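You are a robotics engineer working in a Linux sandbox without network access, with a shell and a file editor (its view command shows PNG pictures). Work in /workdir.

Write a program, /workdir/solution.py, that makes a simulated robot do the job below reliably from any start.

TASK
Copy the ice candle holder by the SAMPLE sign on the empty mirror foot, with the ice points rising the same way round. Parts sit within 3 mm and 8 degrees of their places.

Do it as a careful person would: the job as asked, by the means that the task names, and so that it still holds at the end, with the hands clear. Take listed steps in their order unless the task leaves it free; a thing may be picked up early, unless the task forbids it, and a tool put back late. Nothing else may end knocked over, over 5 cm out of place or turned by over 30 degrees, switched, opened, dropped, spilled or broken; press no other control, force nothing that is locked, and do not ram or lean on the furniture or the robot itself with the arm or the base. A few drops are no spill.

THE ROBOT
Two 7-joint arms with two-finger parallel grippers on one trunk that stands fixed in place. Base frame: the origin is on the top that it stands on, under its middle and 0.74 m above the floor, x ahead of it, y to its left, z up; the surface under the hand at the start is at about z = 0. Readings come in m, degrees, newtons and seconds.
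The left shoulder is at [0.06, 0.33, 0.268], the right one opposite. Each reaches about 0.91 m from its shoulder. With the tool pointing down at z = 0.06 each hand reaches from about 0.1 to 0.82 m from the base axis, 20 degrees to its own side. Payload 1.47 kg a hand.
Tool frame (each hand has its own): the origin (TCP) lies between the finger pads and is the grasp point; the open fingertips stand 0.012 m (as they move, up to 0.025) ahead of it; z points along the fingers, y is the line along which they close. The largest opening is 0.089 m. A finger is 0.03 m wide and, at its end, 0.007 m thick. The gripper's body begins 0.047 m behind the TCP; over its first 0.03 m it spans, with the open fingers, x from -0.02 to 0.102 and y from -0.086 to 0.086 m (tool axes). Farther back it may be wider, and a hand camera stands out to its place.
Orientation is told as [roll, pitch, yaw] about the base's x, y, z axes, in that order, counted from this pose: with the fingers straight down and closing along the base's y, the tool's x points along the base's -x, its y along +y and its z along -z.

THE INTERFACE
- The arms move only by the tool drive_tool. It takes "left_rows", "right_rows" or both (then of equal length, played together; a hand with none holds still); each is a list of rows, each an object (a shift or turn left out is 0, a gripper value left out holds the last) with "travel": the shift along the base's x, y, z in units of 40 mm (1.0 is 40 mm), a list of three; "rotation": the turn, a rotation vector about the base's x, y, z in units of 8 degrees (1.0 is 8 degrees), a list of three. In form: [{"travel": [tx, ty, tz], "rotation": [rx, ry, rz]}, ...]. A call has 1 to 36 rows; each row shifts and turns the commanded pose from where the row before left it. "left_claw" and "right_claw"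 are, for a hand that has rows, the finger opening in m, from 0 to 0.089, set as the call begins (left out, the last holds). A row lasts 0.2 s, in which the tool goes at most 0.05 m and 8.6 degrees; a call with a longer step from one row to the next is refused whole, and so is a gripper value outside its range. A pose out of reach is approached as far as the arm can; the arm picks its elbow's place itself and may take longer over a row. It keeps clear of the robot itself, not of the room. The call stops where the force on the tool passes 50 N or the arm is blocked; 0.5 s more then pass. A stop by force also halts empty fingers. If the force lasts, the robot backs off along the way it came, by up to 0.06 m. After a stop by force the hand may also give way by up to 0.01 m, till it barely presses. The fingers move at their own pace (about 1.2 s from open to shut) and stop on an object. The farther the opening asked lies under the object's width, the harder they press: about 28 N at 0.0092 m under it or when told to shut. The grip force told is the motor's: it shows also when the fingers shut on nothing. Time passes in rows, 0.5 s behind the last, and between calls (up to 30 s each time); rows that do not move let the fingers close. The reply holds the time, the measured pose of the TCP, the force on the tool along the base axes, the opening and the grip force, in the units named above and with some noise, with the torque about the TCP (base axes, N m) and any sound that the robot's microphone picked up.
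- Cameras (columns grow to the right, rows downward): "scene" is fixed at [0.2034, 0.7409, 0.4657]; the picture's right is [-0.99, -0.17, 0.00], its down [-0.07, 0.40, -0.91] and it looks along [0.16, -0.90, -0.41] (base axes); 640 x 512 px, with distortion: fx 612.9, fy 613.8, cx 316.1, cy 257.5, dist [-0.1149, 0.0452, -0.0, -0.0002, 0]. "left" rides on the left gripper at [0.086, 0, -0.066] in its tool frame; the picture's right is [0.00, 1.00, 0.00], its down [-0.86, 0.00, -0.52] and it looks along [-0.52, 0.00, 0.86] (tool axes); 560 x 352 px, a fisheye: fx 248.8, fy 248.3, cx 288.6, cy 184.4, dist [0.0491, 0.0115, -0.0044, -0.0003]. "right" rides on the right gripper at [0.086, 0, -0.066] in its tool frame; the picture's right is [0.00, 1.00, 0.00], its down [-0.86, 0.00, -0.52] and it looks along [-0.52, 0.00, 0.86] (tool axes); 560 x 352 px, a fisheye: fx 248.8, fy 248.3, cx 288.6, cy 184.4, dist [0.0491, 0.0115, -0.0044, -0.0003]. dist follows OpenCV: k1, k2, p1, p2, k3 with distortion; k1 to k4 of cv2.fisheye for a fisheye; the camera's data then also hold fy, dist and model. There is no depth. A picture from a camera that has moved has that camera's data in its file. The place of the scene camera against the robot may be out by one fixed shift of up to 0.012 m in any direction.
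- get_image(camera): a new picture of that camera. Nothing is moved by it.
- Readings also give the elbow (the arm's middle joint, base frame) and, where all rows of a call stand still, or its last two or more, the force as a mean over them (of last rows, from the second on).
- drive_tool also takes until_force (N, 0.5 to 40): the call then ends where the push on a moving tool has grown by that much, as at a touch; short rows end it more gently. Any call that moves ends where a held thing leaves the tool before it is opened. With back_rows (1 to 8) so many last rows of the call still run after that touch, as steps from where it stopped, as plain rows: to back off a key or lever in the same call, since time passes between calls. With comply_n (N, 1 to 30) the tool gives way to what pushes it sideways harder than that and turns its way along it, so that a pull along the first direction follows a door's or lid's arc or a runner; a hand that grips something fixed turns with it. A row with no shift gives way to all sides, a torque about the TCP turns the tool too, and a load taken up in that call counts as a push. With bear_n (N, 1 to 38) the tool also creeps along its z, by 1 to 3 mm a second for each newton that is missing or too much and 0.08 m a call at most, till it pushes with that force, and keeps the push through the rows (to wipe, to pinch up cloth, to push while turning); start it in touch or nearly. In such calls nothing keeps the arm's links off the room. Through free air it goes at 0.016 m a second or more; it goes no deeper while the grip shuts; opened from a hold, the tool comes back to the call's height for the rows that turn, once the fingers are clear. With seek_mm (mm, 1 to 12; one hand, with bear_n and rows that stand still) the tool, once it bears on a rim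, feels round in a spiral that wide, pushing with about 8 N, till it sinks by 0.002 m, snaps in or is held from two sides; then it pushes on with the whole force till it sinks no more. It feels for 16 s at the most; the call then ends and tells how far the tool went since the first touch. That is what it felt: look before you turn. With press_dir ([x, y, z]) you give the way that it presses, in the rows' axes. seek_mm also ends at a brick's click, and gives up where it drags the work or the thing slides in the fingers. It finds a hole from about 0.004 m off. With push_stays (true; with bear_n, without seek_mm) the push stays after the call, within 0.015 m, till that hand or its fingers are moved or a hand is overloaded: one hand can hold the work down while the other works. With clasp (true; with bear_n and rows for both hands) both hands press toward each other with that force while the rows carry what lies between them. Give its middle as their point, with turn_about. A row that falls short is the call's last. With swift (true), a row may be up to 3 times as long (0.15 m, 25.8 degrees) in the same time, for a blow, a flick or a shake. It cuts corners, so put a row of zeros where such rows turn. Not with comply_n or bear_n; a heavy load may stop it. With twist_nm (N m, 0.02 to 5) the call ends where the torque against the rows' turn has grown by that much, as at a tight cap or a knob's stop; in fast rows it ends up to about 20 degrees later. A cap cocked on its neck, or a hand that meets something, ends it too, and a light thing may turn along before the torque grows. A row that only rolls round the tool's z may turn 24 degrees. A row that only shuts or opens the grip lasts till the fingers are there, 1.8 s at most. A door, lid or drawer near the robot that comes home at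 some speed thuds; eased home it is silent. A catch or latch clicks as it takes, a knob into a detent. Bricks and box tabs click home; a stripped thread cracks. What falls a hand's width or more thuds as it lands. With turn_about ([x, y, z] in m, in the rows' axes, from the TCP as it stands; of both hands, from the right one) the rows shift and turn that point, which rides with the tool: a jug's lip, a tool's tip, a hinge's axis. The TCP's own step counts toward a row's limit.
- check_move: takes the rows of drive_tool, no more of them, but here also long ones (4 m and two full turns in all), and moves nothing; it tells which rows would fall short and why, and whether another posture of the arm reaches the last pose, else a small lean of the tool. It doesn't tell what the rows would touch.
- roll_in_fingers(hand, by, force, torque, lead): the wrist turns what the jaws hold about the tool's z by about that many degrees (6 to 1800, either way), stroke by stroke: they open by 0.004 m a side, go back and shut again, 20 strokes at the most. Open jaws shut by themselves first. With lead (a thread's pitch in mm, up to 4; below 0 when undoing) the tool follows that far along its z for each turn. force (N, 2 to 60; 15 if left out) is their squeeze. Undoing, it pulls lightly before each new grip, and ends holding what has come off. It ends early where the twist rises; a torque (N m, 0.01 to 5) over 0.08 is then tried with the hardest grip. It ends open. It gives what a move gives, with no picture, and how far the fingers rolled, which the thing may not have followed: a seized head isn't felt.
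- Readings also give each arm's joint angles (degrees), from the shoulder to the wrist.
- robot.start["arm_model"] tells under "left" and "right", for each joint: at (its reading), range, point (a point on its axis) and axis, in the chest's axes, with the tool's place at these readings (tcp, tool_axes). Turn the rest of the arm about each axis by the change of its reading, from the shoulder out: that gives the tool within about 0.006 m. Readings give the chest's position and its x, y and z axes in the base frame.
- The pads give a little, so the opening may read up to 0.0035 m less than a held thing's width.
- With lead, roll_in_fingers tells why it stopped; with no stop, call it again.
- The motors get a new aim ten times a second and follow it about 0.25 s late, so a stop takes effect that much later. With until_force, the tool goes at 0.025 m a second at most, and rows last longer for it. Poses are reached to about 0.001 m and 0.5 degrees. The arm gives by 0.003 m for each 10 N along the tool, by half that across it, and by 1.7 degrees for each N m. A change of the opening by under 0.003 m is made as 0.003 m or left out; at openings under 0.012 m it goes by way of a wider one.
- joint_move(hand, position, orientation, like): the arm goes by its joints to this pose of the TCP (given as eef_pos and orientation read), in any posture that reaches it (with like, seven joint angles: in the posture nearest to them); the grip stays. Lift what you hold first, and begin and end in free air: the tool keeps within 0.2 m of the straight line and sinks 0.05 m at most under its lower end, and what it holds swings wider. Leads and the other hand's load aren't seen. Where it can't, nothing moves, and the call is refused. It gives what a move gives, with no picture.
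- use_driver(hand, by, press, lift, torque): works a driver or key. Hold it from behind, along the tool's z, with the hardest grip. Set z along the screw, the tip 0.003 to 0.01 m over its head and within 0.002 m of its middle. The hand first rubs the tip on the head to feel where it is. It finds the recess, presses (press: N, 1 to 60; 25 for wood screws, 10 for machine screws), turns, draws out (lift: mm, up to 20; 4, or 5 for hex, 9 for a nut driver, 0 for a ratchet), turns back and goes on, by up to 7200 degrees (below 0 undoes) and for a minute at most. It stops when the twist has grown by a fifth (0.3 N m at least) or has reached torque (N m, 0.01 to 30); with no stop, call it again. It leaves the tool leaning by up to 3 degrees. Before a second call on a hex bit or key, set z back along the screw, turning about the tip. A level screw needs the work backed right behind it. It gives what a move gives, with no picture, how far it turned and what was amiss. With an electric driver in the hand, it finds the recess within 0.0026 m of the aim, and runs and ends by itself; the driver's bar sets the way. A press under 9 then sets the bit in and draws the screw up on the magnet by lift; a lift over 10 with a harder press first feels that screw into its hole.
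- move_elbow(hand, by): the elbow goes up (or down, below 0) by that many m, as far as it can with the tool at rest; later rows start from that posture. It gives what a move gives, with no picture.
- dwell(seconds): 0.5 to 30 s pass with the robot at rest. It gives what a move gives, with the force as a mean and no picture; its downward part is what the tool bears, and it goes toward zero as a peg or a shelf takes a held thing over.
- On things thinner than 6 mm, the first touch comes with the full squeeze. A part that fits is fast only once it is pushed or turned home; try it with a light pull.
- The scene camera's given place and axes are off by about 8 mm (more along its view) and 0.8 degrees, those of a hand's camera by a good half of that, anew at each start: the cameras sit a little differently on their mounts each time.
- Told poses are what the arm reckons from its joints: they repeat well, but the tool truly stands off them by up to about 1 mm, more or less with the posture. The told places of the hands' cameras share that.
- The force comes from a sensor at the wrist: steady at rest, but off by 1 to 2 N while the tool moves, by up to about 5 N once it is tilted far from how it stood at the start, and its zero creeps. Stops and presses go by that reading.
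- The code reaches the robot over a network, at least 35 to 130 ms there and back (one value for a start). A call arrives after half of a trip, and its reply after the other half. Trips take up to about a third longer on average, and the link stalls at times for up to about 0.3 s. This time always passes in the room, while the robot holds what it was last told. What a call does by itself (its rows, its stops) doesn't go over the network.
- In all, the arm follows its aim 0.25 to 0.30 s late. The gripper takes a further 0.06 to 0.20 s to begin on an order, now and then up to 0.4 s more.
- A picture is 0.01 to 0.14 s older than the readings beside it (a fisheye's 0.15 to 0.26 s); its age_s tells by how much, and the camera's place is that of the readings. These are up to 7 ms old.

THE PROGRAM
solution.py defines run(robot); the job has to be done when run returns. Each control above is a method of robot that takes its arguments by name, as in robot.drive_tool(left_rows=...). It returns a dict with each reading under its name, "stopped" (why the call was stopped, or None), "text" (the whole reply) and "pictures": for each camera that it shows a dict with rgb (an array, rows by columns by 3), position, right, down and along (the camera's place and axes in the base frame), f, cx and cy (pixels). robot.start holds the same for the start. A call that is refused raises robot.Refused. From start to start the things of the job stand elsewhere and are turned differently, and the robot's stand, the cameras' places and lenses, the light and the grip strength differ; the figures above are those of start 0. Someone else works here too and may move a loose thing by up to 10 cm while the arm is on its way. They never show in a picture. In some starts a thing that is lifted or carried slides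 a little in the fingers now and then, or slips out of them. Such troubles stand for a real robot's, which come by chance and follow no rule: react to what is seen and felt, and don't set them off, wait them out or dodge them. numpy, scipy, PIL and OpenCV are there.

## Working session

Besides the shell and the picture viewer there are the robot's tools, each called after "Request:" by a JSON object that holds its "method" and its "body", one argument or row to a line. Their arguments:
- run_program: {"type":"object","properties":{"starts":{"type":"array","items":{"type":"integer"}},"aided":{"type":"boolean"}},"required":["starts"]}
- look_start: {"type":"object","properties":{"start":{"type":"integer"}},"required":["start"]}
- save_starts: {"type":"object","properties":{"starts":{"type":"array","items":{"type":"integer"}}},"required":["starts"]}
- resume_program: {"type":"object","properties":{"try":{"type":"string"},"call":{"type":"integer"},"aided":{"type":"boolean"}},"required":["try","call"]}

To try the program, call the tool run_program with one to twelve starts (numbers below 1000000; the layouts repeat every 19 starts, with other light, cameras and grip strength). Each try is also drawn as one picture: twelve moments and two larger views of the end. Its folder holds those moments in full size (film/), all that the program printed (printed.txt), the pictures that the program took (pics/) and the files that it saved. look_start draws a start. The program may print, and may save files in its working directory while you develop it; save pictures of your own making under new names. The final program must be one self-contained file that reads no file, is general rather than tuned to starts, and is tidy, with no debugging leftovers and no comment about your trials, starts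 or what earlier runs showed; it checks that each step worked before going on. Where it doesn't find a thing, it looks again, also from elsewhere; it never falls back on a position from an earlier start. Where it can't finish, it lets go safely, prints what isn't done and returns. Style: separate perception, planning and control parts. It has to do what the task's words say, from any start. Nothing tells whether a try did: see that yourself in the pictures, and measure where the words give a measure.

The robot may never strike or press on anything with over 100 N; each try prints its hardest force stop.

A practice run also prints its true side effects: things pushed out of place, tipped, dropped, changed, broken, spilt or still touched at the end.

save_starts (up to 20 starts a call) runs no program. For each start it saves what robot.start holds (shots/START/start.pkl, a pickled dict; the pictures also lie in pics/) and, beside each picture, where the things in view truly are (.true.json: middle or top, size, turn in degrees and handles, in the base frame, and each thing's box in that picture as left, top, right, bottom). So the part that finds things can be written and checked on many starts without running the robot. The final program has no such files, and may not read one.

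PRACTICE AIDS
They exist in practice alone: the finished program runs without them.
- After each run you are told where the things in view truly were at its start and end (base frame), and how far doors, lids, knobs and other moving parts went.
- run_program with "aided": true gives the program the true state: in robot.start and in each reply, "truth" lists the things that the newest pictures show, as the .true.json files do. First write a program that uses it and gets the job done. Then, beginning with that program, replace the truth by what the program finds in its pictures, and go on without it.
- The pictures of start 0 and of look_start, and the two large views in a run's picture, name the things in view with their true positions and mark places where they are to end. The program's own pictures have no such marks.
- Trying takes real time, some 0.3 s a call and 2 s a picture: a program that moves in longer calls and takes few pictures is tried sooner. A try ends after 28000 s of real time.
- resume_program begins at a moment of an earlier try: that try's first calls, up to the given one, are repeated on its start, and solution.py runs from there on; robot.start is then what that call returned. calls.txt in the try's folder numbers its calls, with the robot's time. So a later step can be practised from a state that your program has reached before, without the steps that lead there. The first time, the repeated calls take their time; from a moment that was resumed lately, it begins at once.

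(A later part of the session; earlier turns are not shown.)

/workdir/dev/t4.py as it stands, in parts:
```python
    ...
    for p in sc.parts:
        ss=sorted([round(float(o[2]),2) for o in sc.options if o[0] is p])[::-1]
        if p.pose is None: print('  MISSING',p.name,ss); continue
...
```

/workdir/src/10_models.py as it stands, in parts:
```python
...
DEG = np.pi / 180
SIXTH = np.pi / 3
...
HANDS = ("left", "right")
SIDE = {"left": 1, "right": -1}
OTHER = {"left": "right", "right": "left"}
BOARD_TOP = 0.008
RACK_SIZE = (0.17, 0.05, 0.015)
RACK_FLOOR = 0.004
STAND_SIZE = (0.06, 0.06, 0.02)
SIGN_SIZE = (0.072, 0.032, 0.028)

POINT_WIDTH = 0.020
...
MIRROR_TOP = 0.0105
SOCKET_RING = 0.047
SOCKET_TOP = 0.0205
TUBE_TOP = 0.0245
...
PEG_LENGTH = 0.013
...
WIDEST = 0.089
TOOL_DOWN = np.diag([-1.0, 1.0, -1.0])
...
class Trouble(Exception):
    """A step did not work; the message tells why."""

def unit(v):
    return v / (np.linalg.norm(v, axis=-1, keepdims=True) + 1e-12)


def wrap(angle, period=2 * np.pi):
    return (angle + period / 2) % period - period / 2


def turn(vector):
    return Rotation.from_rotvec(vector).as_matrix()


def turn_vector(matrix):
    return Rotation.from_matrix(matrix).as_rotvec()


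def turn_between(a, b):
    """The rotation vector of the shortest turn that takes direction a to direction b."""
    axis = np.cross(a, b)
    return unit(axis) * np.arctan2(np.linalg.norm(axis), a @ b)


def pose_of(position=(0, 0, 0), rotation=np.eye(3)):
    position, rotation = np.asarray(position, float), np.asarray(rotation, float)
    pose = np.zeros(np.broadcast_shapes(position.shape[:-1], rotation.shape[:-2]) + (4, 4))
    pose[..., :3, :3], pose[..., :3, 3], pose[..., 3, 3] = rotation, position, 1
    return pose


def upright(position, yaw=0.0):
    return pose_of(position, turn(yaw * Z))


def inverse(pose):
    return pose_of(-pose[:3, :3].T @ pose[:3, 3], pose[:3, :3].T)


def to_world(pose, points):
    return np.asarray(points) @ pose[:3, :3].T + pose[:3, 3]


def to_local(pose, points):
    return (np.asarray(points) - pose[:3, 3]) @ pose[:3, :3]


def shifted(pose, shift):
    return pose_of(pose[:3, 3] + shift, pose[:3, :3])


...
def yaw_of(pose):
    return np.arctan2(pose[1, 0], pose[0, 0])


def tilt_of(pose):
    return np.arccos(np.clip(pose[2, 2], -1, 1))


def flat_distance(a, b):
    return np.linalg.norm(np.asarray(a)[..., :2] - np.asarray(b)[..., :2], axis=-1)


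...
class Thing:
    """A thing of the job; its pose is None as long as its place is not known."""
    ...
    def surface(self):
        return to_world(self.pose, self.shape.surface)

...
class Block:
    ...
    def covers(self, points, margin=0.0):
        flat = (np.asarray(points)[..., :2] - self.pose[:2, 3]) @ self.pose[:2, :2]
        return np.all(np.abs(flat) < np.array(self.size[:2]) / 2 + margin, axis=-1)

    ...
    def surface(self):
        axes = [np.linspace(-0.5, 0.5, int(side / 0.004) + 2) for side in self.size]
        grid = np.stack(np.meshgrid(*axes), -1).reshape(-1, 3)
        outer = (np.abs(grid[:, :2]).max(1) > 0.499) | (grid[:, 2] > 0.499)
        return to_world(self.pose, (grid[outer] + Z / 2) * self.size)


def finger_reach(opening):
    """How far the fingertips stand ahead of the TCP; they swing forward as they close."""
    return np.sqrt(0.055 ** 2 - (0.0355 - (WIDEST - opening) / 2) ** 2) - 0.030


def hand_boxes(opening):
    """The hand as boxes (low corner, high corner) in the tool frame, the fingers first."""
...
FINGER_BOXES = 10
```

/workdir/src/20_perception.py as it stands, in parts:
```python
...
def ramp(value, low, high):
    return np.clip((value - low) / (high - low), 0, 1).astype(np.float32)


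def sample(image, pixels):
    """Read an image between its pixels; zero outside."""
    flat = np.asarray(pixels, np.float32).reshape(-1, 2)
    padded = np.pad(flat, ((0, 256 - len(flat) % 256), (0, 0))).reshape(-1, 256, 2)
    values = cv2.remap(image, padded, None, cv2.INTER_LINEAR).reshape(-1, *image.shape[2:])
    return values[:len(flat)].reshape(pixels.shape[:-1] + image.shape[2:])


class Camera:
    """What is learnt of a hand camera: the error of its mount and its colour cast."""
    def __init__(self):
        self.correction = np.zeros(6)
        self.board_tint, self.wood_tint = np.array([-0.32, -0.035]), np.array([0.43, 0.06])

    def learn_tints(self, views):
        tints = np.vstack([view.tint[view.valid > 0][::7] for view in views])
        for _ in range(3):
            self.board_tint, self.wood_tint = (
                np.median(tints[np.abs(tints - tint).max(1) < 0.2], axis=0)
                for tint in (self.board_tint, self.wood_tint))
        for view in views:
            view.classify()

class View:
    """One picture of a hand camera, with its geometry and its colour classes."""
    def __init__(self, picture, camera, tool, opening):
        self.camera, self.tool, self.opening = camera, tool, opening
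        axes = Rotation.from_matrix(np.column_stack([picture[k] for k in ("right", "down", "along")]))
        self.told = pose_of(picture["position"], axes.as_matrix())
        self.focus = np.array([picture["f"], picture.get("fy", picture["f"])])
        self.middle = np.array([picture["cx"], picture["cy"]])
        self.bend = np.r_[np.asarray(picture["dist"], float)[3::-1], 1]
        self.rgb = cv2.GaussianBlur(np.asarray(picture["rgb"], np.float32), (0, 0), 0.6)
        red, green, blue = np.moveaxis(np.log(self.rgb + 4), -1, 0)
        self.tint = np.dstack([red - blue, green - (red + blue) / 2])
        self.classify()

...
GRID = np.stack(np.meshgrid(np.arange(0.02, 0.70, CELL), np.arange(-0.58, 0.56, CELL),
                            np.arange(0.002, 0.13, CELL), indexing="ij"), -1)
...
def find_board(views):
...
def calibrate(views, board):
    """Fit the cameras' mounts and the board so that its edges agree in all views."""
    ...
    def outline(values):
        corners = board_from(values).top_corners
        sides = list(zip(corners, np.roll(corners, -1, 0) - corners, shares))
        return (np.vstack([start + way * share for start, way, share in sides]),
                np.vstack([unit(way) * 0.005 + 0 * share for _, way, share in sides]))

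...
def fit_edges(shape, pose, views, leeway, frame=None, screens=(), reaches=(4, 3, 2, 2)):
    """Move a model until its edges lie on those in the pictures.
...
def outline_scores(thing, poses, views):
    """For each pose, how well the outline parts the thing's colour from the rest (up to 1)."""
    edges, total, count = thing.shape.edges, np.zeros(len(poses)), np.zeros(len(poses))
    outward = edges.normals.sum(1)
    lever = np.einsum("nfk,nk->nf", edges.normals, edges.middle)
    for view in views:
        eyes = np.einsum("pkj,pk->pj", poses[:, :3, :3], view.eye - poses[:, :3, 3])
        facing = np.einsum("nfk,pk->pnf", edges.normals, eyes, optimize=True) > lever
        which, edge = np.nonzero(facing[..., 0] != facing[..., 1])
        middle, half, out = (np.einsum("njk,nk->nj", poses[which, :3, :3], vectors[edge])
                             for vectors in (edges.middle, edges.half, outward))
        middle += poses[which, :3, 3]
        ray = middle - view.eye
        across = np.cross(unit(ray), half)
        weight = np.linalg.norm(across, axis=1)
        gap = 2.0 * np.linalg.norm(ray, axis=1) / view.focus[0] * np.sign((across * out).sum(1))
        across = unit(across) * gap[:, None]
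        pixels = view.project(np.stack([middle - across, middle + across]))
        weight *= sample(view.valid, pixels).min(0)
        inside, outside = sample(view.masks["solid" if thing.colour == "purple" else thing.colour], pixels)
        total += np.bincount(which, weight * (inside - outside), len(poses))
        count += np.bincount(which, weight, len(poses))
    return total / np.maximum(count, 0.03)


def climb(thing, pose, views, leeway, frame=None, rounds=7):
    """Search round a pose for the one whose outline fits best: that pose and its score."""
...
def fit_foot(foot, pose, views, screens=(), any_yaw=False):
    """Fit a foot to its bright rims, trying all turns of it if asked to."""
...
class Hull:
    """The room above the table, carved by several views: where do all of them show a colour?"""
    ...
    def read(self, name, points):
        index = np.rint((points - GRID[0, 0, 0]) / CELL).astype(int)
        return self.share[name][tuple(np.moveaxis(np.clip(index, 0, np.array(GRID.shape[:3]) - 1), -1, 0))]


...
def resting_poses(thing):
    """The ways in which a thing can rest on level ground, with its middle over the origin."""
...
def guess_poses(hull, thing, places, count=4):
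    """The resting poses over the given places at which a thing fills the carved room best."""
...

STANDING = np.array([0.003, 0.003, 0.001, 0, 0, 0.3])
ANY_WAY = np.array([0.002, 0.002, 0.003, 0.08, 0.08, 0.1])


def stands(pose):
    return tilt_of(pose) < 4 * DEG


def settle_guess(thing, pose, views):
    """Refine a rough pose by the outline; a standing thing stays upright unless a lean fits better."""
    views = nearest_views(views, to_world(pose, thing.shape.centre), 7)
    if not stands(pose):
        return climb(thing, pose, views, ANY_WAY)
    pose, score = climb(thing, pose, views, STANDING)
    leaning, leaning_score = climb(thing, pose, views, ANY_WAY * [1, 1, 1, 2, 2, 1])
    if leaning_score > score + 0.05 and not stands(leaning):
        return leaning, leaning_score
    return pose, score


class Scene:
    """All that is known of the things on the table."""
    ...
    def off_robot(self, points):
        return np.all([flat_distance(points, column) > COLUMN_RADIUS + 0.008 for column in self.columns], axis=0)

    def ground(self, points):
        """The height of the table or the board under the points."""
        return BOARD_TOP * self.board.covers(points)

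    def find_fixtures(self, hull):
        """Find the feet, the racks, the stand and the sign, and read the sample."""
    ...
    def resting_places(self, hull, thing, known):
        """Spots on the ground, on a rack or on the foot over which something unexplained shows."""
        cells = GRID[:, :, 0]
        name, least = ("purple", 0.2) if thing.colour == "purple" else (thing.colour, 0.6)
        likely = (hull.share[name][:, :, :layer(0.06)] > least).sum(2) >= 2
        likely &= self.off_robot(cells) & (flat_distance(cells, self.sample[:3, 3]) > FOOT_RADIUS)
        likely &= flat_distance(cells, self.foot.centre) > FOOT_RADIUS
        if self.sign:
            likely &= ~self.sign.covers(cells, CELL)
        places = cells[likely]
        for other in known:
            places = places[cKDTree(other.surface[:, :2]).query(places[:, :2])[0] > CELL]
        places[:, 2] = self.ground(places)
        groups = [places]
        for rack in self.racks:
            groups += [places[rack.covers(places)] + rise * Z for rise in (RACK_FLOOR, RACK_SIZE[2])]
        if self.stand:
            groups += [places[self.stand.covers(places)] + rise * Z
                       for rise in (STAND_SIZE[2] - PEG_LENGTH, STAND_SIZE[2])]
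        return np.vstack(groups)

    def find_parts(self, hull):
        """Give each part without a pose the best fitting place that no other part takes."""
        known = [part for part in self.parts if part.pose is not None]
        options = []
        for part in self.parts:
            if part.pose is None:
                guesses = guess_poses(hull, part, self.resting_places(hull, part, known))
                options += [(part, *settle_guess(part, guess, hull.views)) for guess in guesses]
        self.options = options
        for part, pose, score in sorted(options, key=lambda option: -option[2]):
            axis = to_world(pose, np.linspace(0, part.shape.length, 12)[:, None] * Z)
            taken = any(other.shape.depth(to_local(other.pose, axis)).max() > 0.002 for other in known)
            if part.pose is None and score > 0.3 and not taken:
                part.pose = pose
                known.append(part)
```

```bash
cd /workdir/src; python3 - <<'EOF'
import re
p='10_models.py'; s=open(p).read()
s=s.replace("SOCKET_RING = 0.047","SOCKET_RING = 0.048").replace("SOCKET_TOP = 0.0205","SOCKET_TOP = 0.0202")
open(p,'w').write(s)
p='20_perception.py'; s=open(p).read()
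s=s.replace('''        self.board_tint, self.wood_tint = np.array([-0.32, -0.035]), np.array([0.43, 0.06])
''','''        self.board_tint, self.wood_tint = np.array([-0.32, -0.035]), np.array([0.43, 0.06])
        self.mounts = []

    def steady_tool(self, told, tool):
        """The tool's pose from the camera's, which is told more finely."""
        self.mounts.append(inverse(told) @ tool)
        mounts = np.array(self.mounts)
        return told @ pose_of(np.median(mounts[:, :3, 3], axis=0),
                              Rotation.from_matrix(mounts[:, :3, :3]).mean().as_matrix())
''')
s=s.replace('''        self.camera, self.tool, self.opening = camera, tool, opening
        axes = Rotation.from_matrix(np.column_stack([picture[k] for k in ("right", "down", "along")]))
        self.told = pose_of(picture["position"], axes.as_matrix())
''','''        axes = Rotation.from_matrix(np.column_stack([picture[k] for k in ("right", "down", "along")]))
        self.told = pose_of(picture["position"], axes.as_matrix())
        self.camera, self.tool, self.opening = camera, camera.steady_tool(self.told, tool), opening
''')
s=s.replace('''        weight *= sample(view.valid, pixels).min(0)
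''','''        weight *= sample(view.valid, pixels).min(0)
        if thing.is_point:
            weight *= np.where(poses[which, 2, 2] > 0.7, ramp(edges.middle[edge, 2], 0.006, 0.022), 1)
            weight *= np.where(np.abs(edges.normals[edge, :, 2]).max(1) > 0.1, 2, 1)
''')
s=s.replace('''    """For each pose, how well the outline parts the thing's colour from the rest (up to 1)."""''','''    """For each pose, how well the outline parts the thing's colour from the rest (up to 1).

    The ends of a point tell its length and count double; its glassy base fades into the ground.
    """''')
s=s.replace("STANDING = np.array([0.003, 0.003, 0.001, 0, 0, 0.3])","STANDING = np.array([0.003, 0.003, 0.0003, 0, 0, 0.3])")
s=s.replace("if leaning_score > score + 0.05 and not stands(leaning):","if leaning_score > score + 0.12 and tilt_of(leaning) > 8 * DEG:")
s=s.replace('''        groups = [places]
        for rack in self.racks:
            groups += [places[rack.covers(places)] + rise * Z for rise in (RACK_FLOOR, RACK_SIZE[2])]
        if self.stand:
            groups += [places[self.stand.covers(places)] + rise * Z
                       for rise in (STAND_SIZE[2] - PEG_LENGTH, STAND_SIZE[2])]
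        return np.vstack(groups)
''','''        for rack in self.racks:
            places[rack.covers(places), 2] = BOARD_TOP + RACK_SIZE[2]
            for pocket in to_world(rack.pose, np.outer(RACK_POCKETS, X)):
                places[flat_distance(places, pocket) < 0.011, 2] = BOARD_TOP + RACK_FLOOR
        if self.stand:
            places[self.stand.covers(places), 2] = BOARD_TOP + STAND_SIZE[2]
            if thing is self.cup:
                places[flat_distance(places, self.stand.pose[:3, 3]) < 0.008, 2] -= PEG_LENGTH
        return places
''')
i=s.index("    def find_parts")
s=s[:i]+'''    def find_parts(self, hull):
        """Find the parts that have no pose; large ones first, as a small one fits into their outline."""
        for part in (self.light, self.cup, *self.points[::-1]):
            if part.pose is not None:
                continue
            known = [other for other in self.parts if other.pose is not None]
            guesses = guess_poses(hull, part, self.resting_places(hull, part, known))
            options = sorted((settle_guess(part, guess, hull.views) for guess in guesses), key=lambda o: -o[1])
            part.options = options
            for pose, score in options:
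                if score > LEAST_OUTLINE and not self.is_another(part, pose, score, hull.views):
                    part.pose = pose
                    break

    def is_another(self, part, pose, score, views):
        """Whether a known part takes that place already, or a point of another length fits it better."""
        axis = to_world(pose, np.linspace(0, part.shape.length, 12)[:, None] * Z)
        for other in self.parts:
            if other.pose is not None:
                if other.shape.depth(to_local(other.pose, axis)).max() > 0.002:
                    return True
            elif other is not part and other.is_point and other.colour == part.colour:
                slide = 0 if stands(pose) else part.shape.centre - other.shape.centre
                if settle_guess(other, pose @ pose_of(slide * Z), views)[1] > score + 0.1:
                    return True
        return False

    def seat_pose(self, part):
        return self.foot.pose @ part.seat

    def move_foot(self, pose):
        self.foot.pose = pose
        for part in self.parts:
            if part.seated:
                part.pose = self.seat_pose(part)

    def others(self, thing):
        return [part for part in self.parts + self.sample_parts if part is not thing and part.pose is not None]

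    def obstacles(self, without=None):
        """Points on all surfaces above the ground, the named part aside."""
        clouds = [thing.surface for thing in self.others(without) + [self.foot]]
        clouds += [block.surface for block in (*self.racks, self.stand, self.sign) if block]
        corners = self.board.top_corners
        clouds += [np.linspace(a, b, 200) for a, b in zip(corners, np.roll(corners, 1, 0))]
        return np.vstack(clouds + [self.clutter])


def locate_closely(part, views, screens):
    """A resting part's pose from close views, or None if it is not where it was."""
    standing = stands(part.pose)
    pose, score = climb(part, part.pose, views, STANDING if standing else ANY_WAY / 2)
    frame = pose_of(to_world(pose, part.shape.centre), pose[:3, :3])
    leeway = (0.002, 0.002, 0.0004, 0, 0, 0.2) if standing else (0.002, 0.002, 0.002, 0.05, 0.05, 0.1)
    starts = [pose @ upright((0, 0, 0), yaw) for yaw in (np.arange(4) * 15 * DEG if part.is_point else [0])]
    fit = max((fit_edges(part.shape, start, views, leeway, frame, screens) for start in starts),
              key=lambda fit: fit.agreement)
    note("close", part.name, score, fit.agreement, fit.spread[:3] * 1000)
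    return fit.pose if score > 0.2 and fit.agreement > 0.3 else None


def locate_in_hand(part, held, view):
    """Fit a part between the pads, where it can only slide along them and pivot."""
    pose = view.tool @ held
    frame = view.tool @ pose_of((finger_reach(view.opening) - 0.008) * Z)
    return fit_edges(part.shape, pose, [view], (0.002, 0.001, 0.002, 0.005, 0.05, 0.005), frame)


'''
s=s.replace("ANY_WAY = np.array([0.002, 0.002, 0.003, 0.08, 0.08, 0.1])\n","ANY_WAY = np.array([0.002, 0.002, 0.003, 0.08, 0.08, 0.1])\nLEAST_OUTLINE = 0.3\n")
open(p,'w').write(s)
p='10_models.py'; s=open(p).read()
s=s.replace("RACK_FLOOR = 0.004\n","RACK_FLOOR = 0.004\nRACK_POCKETS = (-0.06, 0.0, 0.06)\n")
s=s.replace('''def unit(v):''','''def note(*values):
    pass


def unit(v):''')
open(p,'w').write(s)
EOF
cat > 30_planning.py <<'EOF'
# ======================================================================================
# Planning
# ======================================================================================

CLEAR_HEIGHT = 0.14
PAD_HALF = 0.015


def split_turn(tool):
    """A tool's orientation as a yaw and the lean (a rotation vector) that follows it."""
    lean = turn_between(-Z, tool[:3, 2])
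    yaw = yaw_of(turn(-lean) @ tool[:3, :3] @ TOOL_DOWN)
    return yaw, turn(-yaw * Z) @ lean


def tool_pose(position, yaw, lean=(0, 0, 0)):
    return pose_of(position, turn(yaw * Z) @ turn(lean) @ TOOL_DOWN)


class Reach:
    """Paths for one arm: round its own column, and the way round that its wrist can wind."""

    def __init__(self, shoulder, side):
        self.shoulder, self.side = np.array([*shoulder[:2], 0]), side

    def coordinates(self, tool, near=np.pi):
        """Bearing, radius, height, winding of the wrist (its range is 0 to 2 pi) and lean."""
        x, y, z = tool[:3, 3] - self.shoulder
        yaw, lean = split_turn(tool)
        bearing = np.arctan2(y, x)
        return np.r_[bearing, np.hypot(x, y), z, near + wrap(self.side * (yaw - bearing) - near), lean]

    def tool(self, coordinates):
        bearing, radius, height, winding = coordinates[:4]
        position = self.shoulder + [radius * np.cos(bearing), radius * np.sin(bearing), height]
        return tool_pose(position, bearing + self.side * winding, coordinates[4:])

    def path(self, start, wrist, waypoints, stride, sweep):
        """Poses through the waypoints, at most a stride and a sweep apart."""
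        poses, here = [start], self.coordinates(start, wrist + np.pi)
        for waypoint in waypoints:
            there = self.coordinates(waypoint, here[3])
            if abs(there[3] - here[3]) > 25 * DEG:
                there = self.coordinates(waypoint)
            probe = np.array([self.tool(each) for each in np.linspace(here, there, 9)])
            longest = np.linalg.norm(np.diff(probe[:, :3, 3], axis=0), axis=1).max()
            turns = Rotation.from_matrix(probe[:, :3, :3])
            count = int(8.1 * max(longest / stride, (turns[1:] * turns[:-1].inv()).magnitude().max() / sweep)) + 1
            poses += [self.tool(each) for each in np.linspace(here, there, count + 1)[1:]]
            here = there
        return poses

    def strain(self, tool):
        """A cost for poses near the ends of the arm's and the wrist's range."""
        winding = self.coordinates(tool)[3]
        radius = flat_distance(to_world(tool, -0.2 * Z), self.shoulder)
        return (2 * ramp(abs(winding - np.pi), 100 * DEG, 175 * DEG) ** 2
                + 3 * ramp(-radius, -0.24, -0.12) + 3 * ramp(radius, 0.56, 0.72))


def hand_corners(opening):
    return np.array([corner for box in hand_boxes(opening) for corner in product(*box.T)])


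def box_distance(points, boxes):
    """The least signed distance from any of the points to any of the boxes."""
    least = np.inf
    for low, high in boxes:
        excess = np.maximum(low - points, points - high)
        outside = np.sqrt((np.maximum(excess, 0) ** 2).sum(1))
        least = min(least, np.where(outside > 0, outside, excess.max(1)).min(initial=np.inf))
    return least


class Room:
    """The free space round the things, for moving one part."""

    AMPLE = 0.012

    def __init__(self, scene, part):
        self.scene = scene
        self.cloud = scene.obstacles(part)

    def clearance(self, tool, opening):
        """The gap between the hand and the things (AMPLE at most); below zero if it meets the ground."""
        boxes, corners = hand_boxes(opening), to_world(tool, hand_corners(opening))
        above = corners[:, 2] - self.scene.ground(corners)
        if above.min() < 0.001 or above[8 * FINGER_BOXES:].min() < 0.008:
            return -1.0
        if not self.scene.off_robot(corners[corners[:, 2] < 0.1]).all():
            return -1.0
        points = to_local(tool, self.cloud[self.cloud[:, 2] > corners[:, 2].min() - self.AMPLE])
        low, high = boxes.min((0, 1)) - self.AMPLE, boxes.max((0, 1)) + self.AMPLE
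        points = points[np.all((points > low) & (points < high), axis=1)]
        fingers = box_distance(points[np.abs(points[:, 0]) < 0.03], boxes[:FINGER_BOXES])
        body = box_distance(points[points[:, 2] < -0.03], boxes[FINGER_BOXES:])
        return min(fingers, body - 0.004, self.AMPLE)

    def free_spots(self, near, count=3):
        """Level places with room round them, to set a part down on."""
        spots = GRID[::3, ::3, 0].reshape(-1, 3).copy()
        spots = spots[(spots[:, 0] > 0.2) & (spots[:, 0] < 0.56) & (np.abs(spots[:, 1]) < 0.32)]
        board = self.scene.board
        spots = spots[board.covers(spots, -0.03) | ~board.covers(spots, 0.04)]
        spots[:, 2] = self.scene.ground(spots)
        room = cKDTree(self.cloud[self.cloud[:, 2] > BOARD_TOP + 0.001, :2]).query(spots[:, :2])[0]
        merit = np.minimum(room, 0.06) + 0.015 * board.covers(spots) - 0.04 * flat_distance(spots, near)
        merit[room < 0.03] = -np.inf
        chosen = []
        while len(chosen) < count and np.isfinite(merit.max()):
            chosen.append(spots[merit.argmax()])
            merit[flat_distance(spots, chosen[-1]) < 0.08] = -np.inf
        return chosen


def tightness(clearance):
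    return 4 * (1 - clearance / Room.AMPLE) ** 3


def raised(tool, opening, load=None):
    """The pose straight above this one in which the hand and its load clear everything."""
    points = hand_corners(opening) if load is None else np.vstack([hand_corners(opening), load])
    return shifted(tool, max(CLEAR_HEIGHT - to_world(tool, points)[:, 2].min(), 0) * Z)


@dataclass
class Grasp:
    """The tool's pose in the part's frame, the width held and the opening before and after."""
    pose: np.ndarray
    width: float
    opening: float
    cost: float

    @property
    def lowest(self):
        """How near the fingers come to the plane of the part's bottom."""
        return to_world(self.pose, hand_corners(self.width)[:16])[:, 2].min()


def held_length(shape, pose, width):
    """The length over which the pads touch a part."""
    heights = np.arange(*shape.grip_band, 0.0005)
    x, _, z = to_local(pose, heights[:, None] * Z).T
    return 0.0005 * np.sum((np.abs(x) < PAD_HALF) & (z < finger_reach(width)) & (z > finger_reach(width) - 0.04))


def grips_from_above(part):
    """Ways to take an upright part: across its flats, the hand leaning more or less along the pads."""
    shape = part.shape
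    width = POINT_WIDTH if part.is_point else 2 * shape.radius
    if part.is_point:
        yaws, leans, depths = np.arange(6) * SIXTH, (0, 15, -15, 30, -30, 45, -45), (0.022, 0.017, 0.013)
    else:
        yaws, leans = np.arange(24) * 15 * DEG, (0, 20, -20)
        depths = (0.013,) if shape.grip_band[0] > 0 else (0.008, 0.013)
    for yaw, lean, depth in product(yaws, np.array(leans) * DEG, depths):
        pose = tool_pose((shape.grip_band[1] - depth) * Z, yaw, lean * Y)
        slide = 0.6 * PAD_HALF * np.sin(lean)
        yield pose @ pose_of([-slide, 0, -finger_reach(width)]), width, abs(lean) * (2.5 if part.is_point else 8)


def grips_from_the_side(part, scene):
    """Ways to take a lying part: pads level, the hand leaning along it, fingertips near the ground."""
    shape, axis = part.shape, part.pose[:3, 2]
    level = np.cross(Z, axis) @ part.pose[:3, :3]
    roll = np.arctan2(level[1], level[0]) - np.pi / 2
    if part.is_point:
        roll -= wrap(roll - SIXTH / 2, SIXTH / 2)
    across_flats = part.is_point and abs(wrap(roll + np.pi / 2, SIXTH)) < DEG
    width = POINT_WIDTH if across_flats else 2 * shape.radius
    heights = np.arange(shape.grip_band[0] + 0.007, shape.grip_band[1], 0.005)
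    for yaw, lean, height in product((roll, roll + np.pi), np.arange(-120, 121, 10) * DEG, heights):
        pose = tool_pose(height * Z, yaw, lean * Y)
        down = part.pose[:3, :3] @ pose[:3, 2]
        if down[2] > -0.3:
            continue
        tool = part.pose @ pose @ pose_of(-finger_reach(width) * Z)
        tips = to_world(tool, hand_corners(width + 0.008)[:16])
        up = unit(np.cross(axis, tool[:3, 1]))
        tool = shifted(tool, up / up[2] * (0.0015 - (tips[:, 2] - scene.ground(tips)).min()))
        yield inverse(part.pose) @ tool, width, 0.0


def find_grasps(part, room):
    """All grasps with which the open hand fits round the part where it is."""
    if tilt_of(part.pose) < 40 * DEG:
        turned = upright((0, 0, 0), np.pi / 2 * part.is_point)
        grips = [(turned @ pose, width, cost) for pose, width, cost in grips_from_above(part)]
    else:
        grips = grips_from_the_side(part, room.scene)
    grasps = []
    for pose, width, cost in grips:
        length = held_length(part.shape, pose, width)
        if length < (0.009 if part.is_point else 0.006):
            continue
        if box_distance(to_local(pose, part.shape.surface), hand_boxes(width)[6:]) < 0.002:
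            continue
        cost += 80 * max(0.02 - length, 0)
        choices = []
        for gap, penalty in ((0.018, 0), (0.010, 0.4), (0.005, 1.2)):
            clearance = room.clearance(part.pose @ pose, width + gap)
            if clearance > 0.0005:
                choices.append(Grasp(pose, width, width + gap, cost + penalty + tightness(clearance)))
            if clearance > 0.008 or clearance < -0.007:
                break
        if choices:
            grasps.append(min(choices, key=lambda grasp: grasp.cost))
    return sorted(grasps, key=lambda grasp: grasp.cost)


RELEASE_GAP = 0.008


@dataclass
class Transfer:
    """One part taken with one grasp to its seat, or to a free spot for a better grasp."""
    part: Thing
    hand: str
    grasp: Grasp
    goal: np.ndarray
    final: bool
    cost: float

    def waypoints(self):
        """Above the part, at it, lifted, above the goal, at the goal."""
        pick, place = self.part.pose @ self.grasp.pose, self.goal @ self.grasp.pose
        load = to_local(self.grasp.pose, self.part.shape.surface)
        lifted, over = raised(pick, self.grasp.width, load), raised(place, self.grasp.width, load)
        return [raised(pick, self.grasp.opening), pick, lifted, over, place]


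def seat_goals(scene, part, grasp):
    if grasp.lowest < part.seat_depth + (-0.0015 if part is scene.light else 0.002):
        return []
    count = 6 if part.is_point else 24
    return [scene.seat_pose(part) @ upright((0, 0, 0), k * 2 * np.pi / count) for k in range(count)]


def standing_goals(spots, grasp):
    if grasp.lowest < 0.003:
        return []
    return [upright(spot, yaw) for spot in spots for yaw in np.arange(12) * 30 * DEG]


def lying_goals(spots, part):
    """Lying on a free spot with the same side up as now."""
    rest = resting_poses(part)[1:25:2]
    up = part.pose[2, :3]
    roll = np.pi - np.arctan2(up[1], up[0])
    roll -= wrap(roll, SIXTH) * part.is_point
    return [shifted(pose, spot) @ upright((0, 0, 0), roll) for spot in spots for pose in rest]


def plan_transfers(scene, part, purpose, reaches, hands):
    """Transfers that seat the part, stand it up or lay it elsewhere; the most promising first."""
    room = Room(scene, part)
    spots = room.free_spots(part.centre) if purpose != "seat" else []
    transfers, known, used = [], {}, 0
    for grasp in find_grasps(part, room):
        goals = {"seat": lambda: seat_goals(scene, part, grasp), "stand": lambda: standing_goals(spots, grasp),
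                 "lay": lambda: lying_goals(spots, part)}[purpose]()
        pick = part.pose @ grasp.pose
        at_pick = {hand: (reaches[hand].strain(pick), reaches[hand].coordinates(pick)[3]) for hand in hands}
        before = len(transfers)
        for goal in goals:
            place = goal @ grasp.pose
            key = np.round(place * 1000).astype(int).tobytes()
            if key not in known:
                known[key] = (room.clearance(place, grasp.width + RELEASE_GAP),
                              {hand: (reaches[hand].strain(place), reaches[hand].coordinates(place)[3])
                               for hand in hands})
            clearance, at_place = known[key]
            if clearance < (0.0015 if purpose == "seat" else 0.005):
                continue
            for hand, penalty in hands.items():
                cost = (grasp.cost + tightness(clearance) + penalty + at_pick[hand][0] + at_place[hand][0]
                        + 0.1 * abs(at_pick[hand][1] - at_place[hand][1])
                        + 2 * flat_distance(pick[:3, 3], place[:3, 3]))
                transfers.append(Transfer(part, hand, grasp, goal, purpose == "seat", cost))
        used += len(transfers) > before
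        if used == 120:
            break
    return sorted(transfers, key=lambda transfer: transfer.cost)


EOF
cat > 40_control.py <<'EOF'
# ======================================================================================
# Control
# ======================================================================================

class Arm:
    """One arm with its gripper and its camera."""

    def __init__(self, robot, readings, hand):
        self.robot, self.readings, self.hand = robot, readings, hand
        shoulder = np.add(robot.start["chest position"], robot.start["arm_model"][hand]["point"][0])
        self.reach = Reach(shoulder, SIDE[hand])
        self.camera = Camera()
        self.rest = self.reach.tool([SIDE[hand] * 50 * DEG, 0.32, 0.3, np.pi, 0, 0, 0])

    def reading(self, name):
        return np.asarray(self.readings[f"{self.hand}_{name}"], float)

    @property
    def tool(self):
        turned = Rotation.from_euler("xyz", self.reading("orientation"), degrees=True)
        return pose_of(self.reading("eef_pos"), turned.as_matrix() @ TOOL_DOWN)

    @property
    def opening(self):
        return float(self.reading("grip_width"))

    def miss(self, target):
        """How far the tool is from a pose: distance and angle."""
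        error = inverse(target) @ self.tool
        return np.linalg.norm(error[:3, 3]), np.linalg.norm(turn_vector(error[:3, :3]))

    def rows(self, waypoints, stride, sweep):
        poses = self.reach.path(self.tool, self.reading("joint angles")[6] * DEG, waypoints, stride, sweep)
        return [{"travel": ((b - a)[:3, 3] / 0.04).tolist(),
                 "rotation": (turn_vector(b[:3, :3] @ a[:3, :3].T) / (8 * DEG)).tolist()}
                for a, b in zip(poses, poses[1:])]

    def drive(self, rows, opening=None, **options):
        """Play rows; returns why they were stopped, or None."""
        if opening is not None:
            options[f"{self.hand}_claw"] = float(np.clip(opening, 0, WIDEST))
        for first in range(0, len(rows), 36):
            reply = self.robot.drive_tool(**{f"{self.hand}_rows": rows[first:first + 36]}, **options)
            self.readings.update(reply)
            if reply["stopped"]:
                note("stopped", reply["stopped"], self.reading("wrist_force"), self.reading("wrist_torque"))
                return reply["stopped"]
        return None

    def can_follow(self, waypoints):
        rows = self.rows(waypoints, 0.12, 35 * DEG)
        try:
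            text = self.robot.check_move(**{f"{self.hand}_rows": rows})["text"]
            if "fall short" in text:
                note("check", self.hand, len(rows), text[:130])
            return "fall short" not in text
        except self.robot.Refused:
            return False

    def move(self, *waypoints, stride=0.045, opening=None):
        """Go through the waypoints and come to rest; returns whether the last one was reached."""
        stopped = self.drive(self.rows(waypoints, stride, 8 * DEG) + [{}] * 2, opening)
        distance, angle = self.miss(waypoints[-1])
        return not stopped and distance < 0.005 and angle < 3 * DEG

    def align(self, target):
        """Take out the small error that is left after a move."""
        for _ in range(4):
            distance, angle = self.miss(target)
            if distance < 0.0004 and angle < 0.25 * DEG:
                break
            self.move(target, stride=0.01)
        note("align", _, np.array(self.miss(target)) * [1000, 1 / DEG])

    def feel(self, target, stride, force):
        """Go to a pose unless the hand or its load touches something; returns whether it did."""
        return bool(self.drive(self.rows([target], stride, 2 * DEG) + [{}] * 2, until_force=force))

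    def set_opening(self, opening):
        self.drive([{}] * 3, opening)
        for _ in range(4):
            before = self.opening
            self.drive([{}])
            if abs(self.opening - before) < 0.0005:
                break

    def look(self):
        picture = self.robot.get_image(camera=self.hand)["pictures"][self.hand]
        return View(picture, self.camera, self.tool, self.opening)

    def rise(self):
        target = raised(self.tool, self.opening)
        if self.miss(target)[0] > 0.003:
            self.move(target, stride=0.02)

    def park(self):
        if self.miss(self.rest)[0] > 0.02:
            self.rise()
            self.move(self.rest)


EOF
cat > 50_job.py <<'EOF'
# ======================================================================================
# The job
# ======================================================================================

LOOKOUTS = ((0.22, 0.12, 10), (0.20, 0.03, 80), (0.38, 0.0, 90), (0.34, 0.25, 110),
            (0.32, 0.14, 180), (0.52, 0.14, 190), (0.35, 0.37, 250))


class Job:
    def __init__(self, robot):
        readings = dict(robot.start)
        self.arms = {hand: Arm(robot, readings, hand) for hand in HANDS}
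        self.reaches = {hand: arm.reach for hand, arm in self.arms.items()}
        self.scene = Scene([np.zeros(3)] + [reach.shoulder for reach in self.reaches.values()])
        self.hand = "left"

    def take_turn(self, hand):
        self.arms[OTHER[hand]].park()
        self.hand = hand
        return self.arms[hand]

    def survey(self):
        views = []
        for hand in (OTHER[self.hand], self.hand):
            arm, side, own = self.take_turn(hand), SIDE[hand], []
            arm.rise()
            for x, y, yaw in LOOKOUTS:
                arm.move(tool_pose([x, side * y, 0.3], side * yaw * DEG, 15 * DEG * Y) @ pose_of([-0.086, 0, 0.066]),
                         opening=WIDEST)
                own.append(arm.look())
            arm.camera.learn_tints(own)
            views += own
        self.scene.board = calibrate(views, find_board(views))
        hull = Hull(views)
        self.scene.find_fixtures(hull)
        self.scene.find_parts(hull)

    def choose(self, part):
        purposes = ("seat", "stand") if tilt_of(part.pose) < 40 * DEG else ("stand", "lay")
        for purpose in purposes:
            transfers = plan_transfers(self.scene, part, purpose, self.reaches, {self.hand: 0, OTHER[self.hand]: 0.3})
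            note("plans", part.name, purpose, len(transfers))
            reachable, checks = {}, 0
            for transfer in transfers:
                key = transfer.hand, np.round(transfer.grasp.pose[:3, :3], 2).tobytes()
                if reachable.get(key, 4) <= 0:
                    continue
                arm = self.take_turn(transfer.hand)
                if arm.can_follow(transfer.waypoints()):
                    return transfer
                if key not in reachable:
                    reachable[key] = 4 * arm.can_follow(transfer.waypoints()[:2])
                reachable[key] -= 1
                checks += 1
                if checks == 40:
                    break
        raise Trouble(f"no way to take the {part.name}")

    def pick(self, transfer):
        part, grasp, arm = transfer.part, transfer.grasp, self.arms[transfer.hand]
        above = transfer.waypoints()[0]
        views = []
        eye = to_world(above, [0.086, 0, -0.066])
        for sideways in (0.04, -0.04):
            lookout = shifted(above, (part.centre - eye + sideways * above[:3, 1]) * [1, 1, 0])
            if arm.can_follow([lookout, above]):
                arm.move(lookout, opening=WIDEST)
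                views.append(arm.look())
                break
        arm.move(above, opening=grasp.opening)
        if not views:
            views.append(arm.look())
        self.relocate(part, views)
        tool = part.pose @ grasp.pose
        tips = to_world(tool, hand_corners(grasp.opening)[:16])[:, 2].min()
        rise = (part.surface[:, 2].max() + 0.006 - tips) * Z
        arm.move(shifted(tool, rise), stride=0.02)
        views.append(arm.look())
        self.relocate(part, views)
        tool = part.pose @ grasp.pose
        arm.align(shifted(tool, rise))
        if arm.feel(tool, 0.004, 4):
            raise Trouble("touched on the way down")
        arm.align(tool)
        held = inverse(arm.tool) @ part.pose
        arm.set_opening(grasp.width - 0.011)
        note("grip", arm.opening, grasp.width, arm.reading("grip_force"), arm.reading("wrist_force"), arm.reading("wrist_torque"))
        held = pose_of(held[:3, 3] * [1, 0, 1], grasp.pose[:3, :3].T)
        self.in_hand(part, held, arm)
        return held

    def in_hand(self, part, held, arm):
        view = arm.look()
        view.held = (part.name, held)
        fit = locate_in_hand(part, held, view)
        now = inverse(view.tool) @ fit.pose
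        note("in hand", (now - held)[:3, 3] * 1000, turn_vector(now[:3, :3] @ held[:3, :3].T) / DEG, fit.agreement, arm.opening)
        return view

    def relocate(self, part, views):
        pose = locate_closely(part, views, self.scene.others(part))
        if pose is None:
            raise Trouble(f"the {part.name} is not where it was")
        spin = yaw_of(inverse(part.pose) @ pose)
        part.pose = pose @ upright((0, 0, 0), wrap(spin, SIXTH) * part.is_point - spin)
        note("relocated", part)

    def place(self, transfer, held):
        part, grasp, arm, scene = transfer.part, transfer.grasp, self.arms[transfer.hand], self.scene
        _, _, lifted, over, _ = transfer.waypoints()
        part.pose = None
        arm.move(lifted, stride=0.02)
        self.in_hand(part, held, arm)
        arm.move(over, stride=0.03)
        views = [self.in_hand(part, held, arm)]
        goal, depth = transfer.goal, part.seat_depth * transfer.final
        on_foot = inverse(scene.foot.pose) @ goal
        arm.move(shifted(goal @ inverse(held), (depth + 0.012) * Z), stride=0.02)
        views.append(self.in_hand(part, held, arm))
        if arm.opening < grasp.width - 0.006:
            raise Trouble("lost")
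        if transfer.final:
            load = Thing(part.name, part.shape, part.colour, views[-1].tool @ held)
            fit = fit_foot(scene.foot, scene.foot.pose, views[-1:], scene.others(part) + [load])
            note("foot", (fit.pose - scene.foot.pose)[:3, 3] * 1000, yaw_of(inverse(scene.foot.pose) @ fit.pose) / DEG, fit.agreement, fit.spread[:3] * 1000)
            scene.move_foot(fit.pose)
            goal = fit.pose @ on_foot
        tool = goal @ inverse(held)
        arm.align(shifted(tool, (depth + 0.003) * Z))
        touched = arm.feel(shifted(tool, -0.003 * Z), 0.001, 3)
        note("down", touched, (arm.tool - tool)[:3, 3] * 1000, arm.reading("wrist_force"), arm.reading("wrist_torque"))
        arm.set_opening(grasp.width + RELEASE_GAP)
        arm.rise()
        part.pose, part.seated = goal, transfer.final
        arm.look()
        note("placed", part)

    def build(self):
        self.survey()
        scene = self.scene
        for part in (*scene.points[:4], scene.cup, scene.light, *scene.points[4:]):
            try:
                while not part.seated:
                    transfer = self.choose(part)
                    note("transfer", transfer)
                    self.place(transfer, self.pick(transfer))
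            except Trouble as trouble:
                print("TROUBLE", trouble)
                self.arms[self.hand].rise()
        self.arms[self.hand].park()


def run(robot):
    Job(robot).build()
EOF
cat > ../dev/debug_tail.py <<'EOF'


# ---- development hooks ----
import pickle, time, traceback
_LOG = {"views": [], "truth": {}, "job": None, "t0": time.time()}
def _true(part):
    for t in _LOG["truth"].values():
        if part.is_point and "ice point" in t["name"] and abs(t["size"][2] - part.shape.length) < .002: return t
        if not part.is_point and part.name in t["name"]: return t
def _fmt(v):
    if isinstance(v, Thing):
        t = _true(v)
        if v.pose is None: return v.name + " nowhere"
        return f"{v.name} at {_fmt(v.centre*1000)} tilt {tilt_of(v.pose)/DEG:.1f}" + (f" | err {_fmt((v.centre - t['centre'])*1000)} true tilt {t['tilt']}" + (f" yawerr {wrap(yaw_of(v.pose)/DEG - t['yaw'], 60):.0f}" if v.is_point and t['tilt'] < 10 else "") if t else "")
    if isinstance(v, Transfer):
        w = v.waypoints(); d = lambda p: f"{_fmt(p[:3,3]*1000)} yaw {split_turn(p)[0]/DEG:.0f} lean {_fmt(split_turn(p)[1][:2]/DEG)}"
        return f"{v.part.name} {v.hand} final {v.final} cost {v.cost:.2f} open {v.grasp.opening:.3f} len {held_length(v.part.shape, v.grasp.pose, v.grasp.width):.3f} pick {d(w[1])} place {d(w[-1])}"
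    if isinstance(v, np.ndarray): return "[" + " ".join(("%.2f" if abs(x) < 1 else "%.1f") % x for x in v.ravel()) + "]"
    if isinstance(v, (float, np.floating)): return "%.4g" % v
    return str(v)
def note(*values):
    print("%5.0f v%d" % (_LOG["job"].arms["left"].readings["clock"], len(_LOG["views"]) - 1), *map(_fmt, values), flush=True)
class _Spy:
    def __init__(self, robot): self._r = robot
    def __getattr__(self, name):
        f = getattr(self._r, name)
        if name not in ("get_image", "drive_tool", "dwell", "joint_move"): return f
        def call(**k):
            r = f(**k)
            for t in r.get("truth") or []: _LOG["truth"][t["name"], tuple(t.get("size", ()))] = t
            if name == "get_image": _LOG["pic"] = dict(r["pictures"][k["camera"]], cam=k["camera"])
            for line in r["text"].split("\n"):
                if "sound" in line or "heard" in line: note("SOUND", line)
            return r
        return call
_look = Arm.look
def _spy_look(self):
    v = _look(self); sc = _LOG["job"].scene
    rec = dict(pic=_LOG["pic"], tool=v.tool, opening=v.opening, truth=list(_LOG["truth"].values()), foot=sc.foot.pose,
               parts={p.name: (p.pose, p.seated) for p in sc.parts}, clock=self.readings["clock"], view=v)
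    _LOG["views"].append(rec)
    for old in _LOG["views"][:-3]:
        if "view" in old: old["held"] = getattr(old.pop("view"), "held", None)
    return v
Arm.look = _spy_look
_init = Job.__init__
def _spy_init(self, robot):
    _init(self, robot); _LOG["job"] = self
Job.__init__ = _spy_init
_run = run
def run(robot):
    try: _run(_Spy(robot))
    except Exception: print("CRASH", traceback.format_exc())
    job = _LOG["job"]
    for old in _LOG["views"]:
        if "view" in old: old["held"] = getattr(old.pop("view"), "held", None)
    sc = job.scene
    pickle.dump(dict(views=_LOG["views"], cams={h: vars(a.camera) for h, a in job.arms.items()}, sample=sc.sample, seats={p.name: p.seat for p in sc.parts},
                     blocks={k: b and (b.pose, b.size) for k, b in [("board", sc.board), ("stand", sc.stand), ("sign", sc.sign)] + list(enumerate(sc.racks))}), open("log.pkl", "wb"))
    print("\n" * 30 + "real %.0f s, %d pictures" % (time.time() - _LOG["t0"], len(_LOG["views"])))
EOF
cat > ../dev/mk.sh <<'EOF'
cd /workdir; cat src/[0-9]*.py dev/debug_tail.py $1 > solution.py; python3 -c "import solution"
EOF
cd ../dev; sed -i 's/ss=sorted(\[round(float(o\[2\]),2) for o in sc.options if o\[0\] is p\])\[::-1\]/ss=[round(float(o[1]),2) for o in p.options]/' t4.py; python3 t4.py ../runs/004_start[0-9] | cut -c1-100; sh mk.sh
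```

```text
== 0 [1.1 1.4 1.5 3.9] foot [ 0.2  0.1 -0. ] 144.8 sample 144 [-1.  1.] blocks [2, 1, 1, 1]
== 1 [1.  1.6 1.9 4.2] foot [-0.3  0.4 -0.3] 149.4 sample 150 [-2.  0.] blocks [2, 2, 1, 2]
== 2 [1.  1.6 1.9 5.3] foot [0.3 0.7 0.1] 150.8 sample 150 [-1.  2.] blocks [1, 2, 1, 1]
   42 mm clear ice point [ 0.3 -0.2  1.9] 90 90 [0.87, 0.73, 0.52, 0.34]
== 3 [1.1 1.6 1.9 4.4] foot [-0.3  0.7  0.2] 150.1 sample 150 [-1.  0.] blocks [1, 2, 2, 3]
   candle cup [ 1.5 -0.4 -0.1] 0 0 [0.42, 0.31, 0.27, 0.18]
== 4 [1.1 1.7 1.9 4.3] foot [ 0.2 -0.3  0.1] 150.3 sample 152 [ 1. -3.] blocks [3, 2, 1, 2]
== 5 [1.  1.5 1.9 4.3] foot [-0.2  0.2  0. ] 147.3 sample 154 [-2.  1.] blocks [1, 1, 1, 2]
   42 mm clear ice point [-0.8  0.   2. ] 86 90 [0.89, 0.74, 0.41, 0.4]
== 6 [1.1 1.6 1.8 5.5] foot [-1.1 -1.  -0.3] 150.5 sample 150 [ 0. -2.] blocks [1, 1, 1, 2]
   90 mm clear ice point [-0.8 -1.7  0.7] 0 0 [0.86, 0.44, 0.21, 0.19]
== 7 [1.1 1.7 2.  4.6] foot [-0.5 -0.2  0.3] 150.0 sample 152 [-2. -3.] blocks [2, 1, 1, 1]
== 8 [1.  1.8 1.9 5.3] foot [-0.3  0.7 -0.2] 148.7 sample 148 [-1.  1.] blocks [1, 2, 1, 1]
== 9 [1.  1.6 1.9 4.5] foot [-0.8  0.1  0.5] 150.3 sample 152 [-3.  0.] blocks [1, 1, 3, 1]
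   54 mm teal ice point [-0.6 -0.4  2.1] 90 90 [0.97, 0.8, 0.36, 0.31]
   66 mm clear ice point [-0.5 -2.6  0.6] 0 0 [0.69, 0.35, 0.32, 0.3]
   90 mm clear ice point [-0.4 -1.8  1. ] 0 0 [0.72, 0.47, 0.22, 0.19]
```

Request:
{"method": "run_program", "body": {
  "starts": [0],
  "aided": true
}}

```text
start 0: the program ran to its end; ended at 300 s after 239 calls; force stops 0; side effects: none; picture: runs/005_start0/film.png
truly, at the start (base frame, m): empty mirror foot middle [0.352, 0.019, 0.02], turned -95.0 degrees; stemmed candle cup middle [0.468, -0.132, 0.039], turned -71.0 degrees; purple tea light middle [0.417, -0.246, 0.028], turned 95.0 degrees; clear ice point middle [0.267, 0.192, 0.033], turned -95.0 degrees; teal ice point middle [0.225, 0.235, 0.035], turned -48.0 degrees; clear ice point middle [0.23, -0.143, 0.041], turned 133.0 degrees; teal ice point middle [0.166, 0.127, 0.01], turned 82.0 degrees; clear ice point middle [0.265, -0.219, 0.057], turned -95.0 degrees; teal ice point middle [0.276, -0.1, 0.063], turned -95.0 degrees; finished ice candle holder middle [0.457, 0.175, 0.064], turned -95.0 degrees; sample sign middle [0.345, 0.216, 0.022], turned -95.0 degrees; left ice rack middle [0.267, 0.192, 0.016], turned -95.0 degrees; blue project board middle [0.362, 0.018, 0.004], turned -95.0 degrees; goblet stand middle [0.39, -0.12, 0.018], turned -95.0 degrees; right ice rack middle [0.271, -0.159, 0.016], turned -95.0 degrees
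truly, at the end (base frame, m): empty mirror foot middle [0.352, 0.019, 0.02], turned -95.0 degrees; stemmed candle cup middle [0.352, 0.019, 0.05], turned -71.0 degrees; purple tea light middle [0.418, -0.246, 0.028], turned 95.0 degrees; clear ice point middle [0.313, 0.047, 0.04], turned -95.0 degrees; teal ice point middle [0.356, 0.067, 0.046], turned -95.0 degrees; clear ice point middle [0.396, 0.039, 0.052], turned 145.0 degrees; teal ice point middle [0.166, 0.127, 0.01], turned 82.0 degrees; clear ice point middle [0.265, -0.219, 0.057], turned -95.0 degrees; teal ice point middle [0.309, -0.001, 0.07], turned -96.0 degrees; red tape gun middle [0.162, 0.699, 0.029], turned 10.0 degrees
, as far along as the tool got [-0.10 -0.10 0.20] [0.00 0.01 0.01]
  237 v41 down True [-0.07 0.45 2.1] [-0.10 -0.10 0.20] [0.00 0.01 0.01]
  241 v42 placed candle cup at [352.4 18.4 49.5] tilt 0.0 | err [0.38 -0.63 -0.46] true tilt 0
  241 v42 plans tea light seat 0
  241 v42 plans tea light stand 6244
  241 v42 transfer tea light right final False cost 0.59 open 0.056 len 0.013 pick [417.8 -246.6 38.0] yaw 165 lean [0.00 0.00] place [416.0 -244.0 37.1] yaw 180 lean [0.00 0.00]
  247 v43 close tea light 0.9072 0.3 [0.22 0.28 0.39]
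TROUBLE the tea light is not where it was
  247 v43 plans 90 mm clear ice point seat 782
  247 v43 transfer 90 mm clear ice point right final True cost 1.60 open 0.038 len 0.022 pick [272.5 -224.7 92.3] yaw 146 lean [-0.00 -15.0] place [351.4 -37.3 97.6] yaw 115 lean [-0.00 -15.0]
  252 v44 close 90 mm clear ice point 0 0 [2.0 2.0 0.40]
TROUBLE the 90 mm clear ice point is not where it was
  252 v44 plans 102 mm teal ice point seat 1306
  252 v44 transfer 102 mm teal ice point right final True cost 0.41 open 0.038 len 0.022 pick [276.9 -99.1 105.6] yaw -63 lean [0.00 0.00] place [308.7 -1.6 111.0] yaw -65 lean [0.00 -0.00]
  259 v45 close 102 mm teal ice point 0.9302 0.6225 [0.16 0.21 0.38]
  259 v45 relocated 102 mm teal ice point at [276.6 -99.7 63.6] tilt 0.0 | err [0.61 0.31 0.65] true tilt 0 yawerr -1
  260 v46 close 102 mm teal ice point 0.8699 0.6327 [0.11 0.14 0.26]
  260 v46 relocated 102 mm teal ice point at [276.9 -99.6 64.2] tilt 0.0 | err [0.86 0.36 1.2] true tilt 0 yawerr -1
  265 v46 align 3 [0.62 0.23]
  273 v46 align 3 [0.36 0.33]
  276 v46 grip 0.0199 0.02 [27.7] [0.10 0.20 -0.60] [-0.02 0.02 0.00]
  276 v47 in hand [-0.12 0.16 -0.31] [0.29 -0.30 0.02] 0.5326 0.0199
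  278 v48 in hand [-0.17 0.11 -0.14] [0.23 -0.33 0.02] 0.5675 0.0199
  280 v49 in hand [-0.02 0.14 -0.27] [0.22 -0.20 0.02] 0.6304 0.0199
  282 v50 in hand [-0.05 0.18 -0.05] [0.24 -0.21 0.02] 0.663 0.0199
  282 v50 foot [0.54 -0.09 -0.01] -0.09891 0.6045 [0.20 0.22 0.72]
  287 v50 align 3 [0.93 0.27]
  290 v50 stopped stopped in row 14 (right hand): the force on the tool changed by as much as was asked; the commanded pose now lies on the row's line, as far along as the tool got [0.30 0.40 -0.10] [0.03 0.02 0.01]
  290 v50 down True [0.11 0.43 1.6] [0.30 0.40 -0.10] [0.03 0.02 0.01]
  294 v51 placed 102 mm teal ice point at [309.2 -1.6 69.0] tilt 0.0 | err [0.21 -0.57 -0.97] true tilt 0 yawerr 0






























real 299 s, 52 pictures
```

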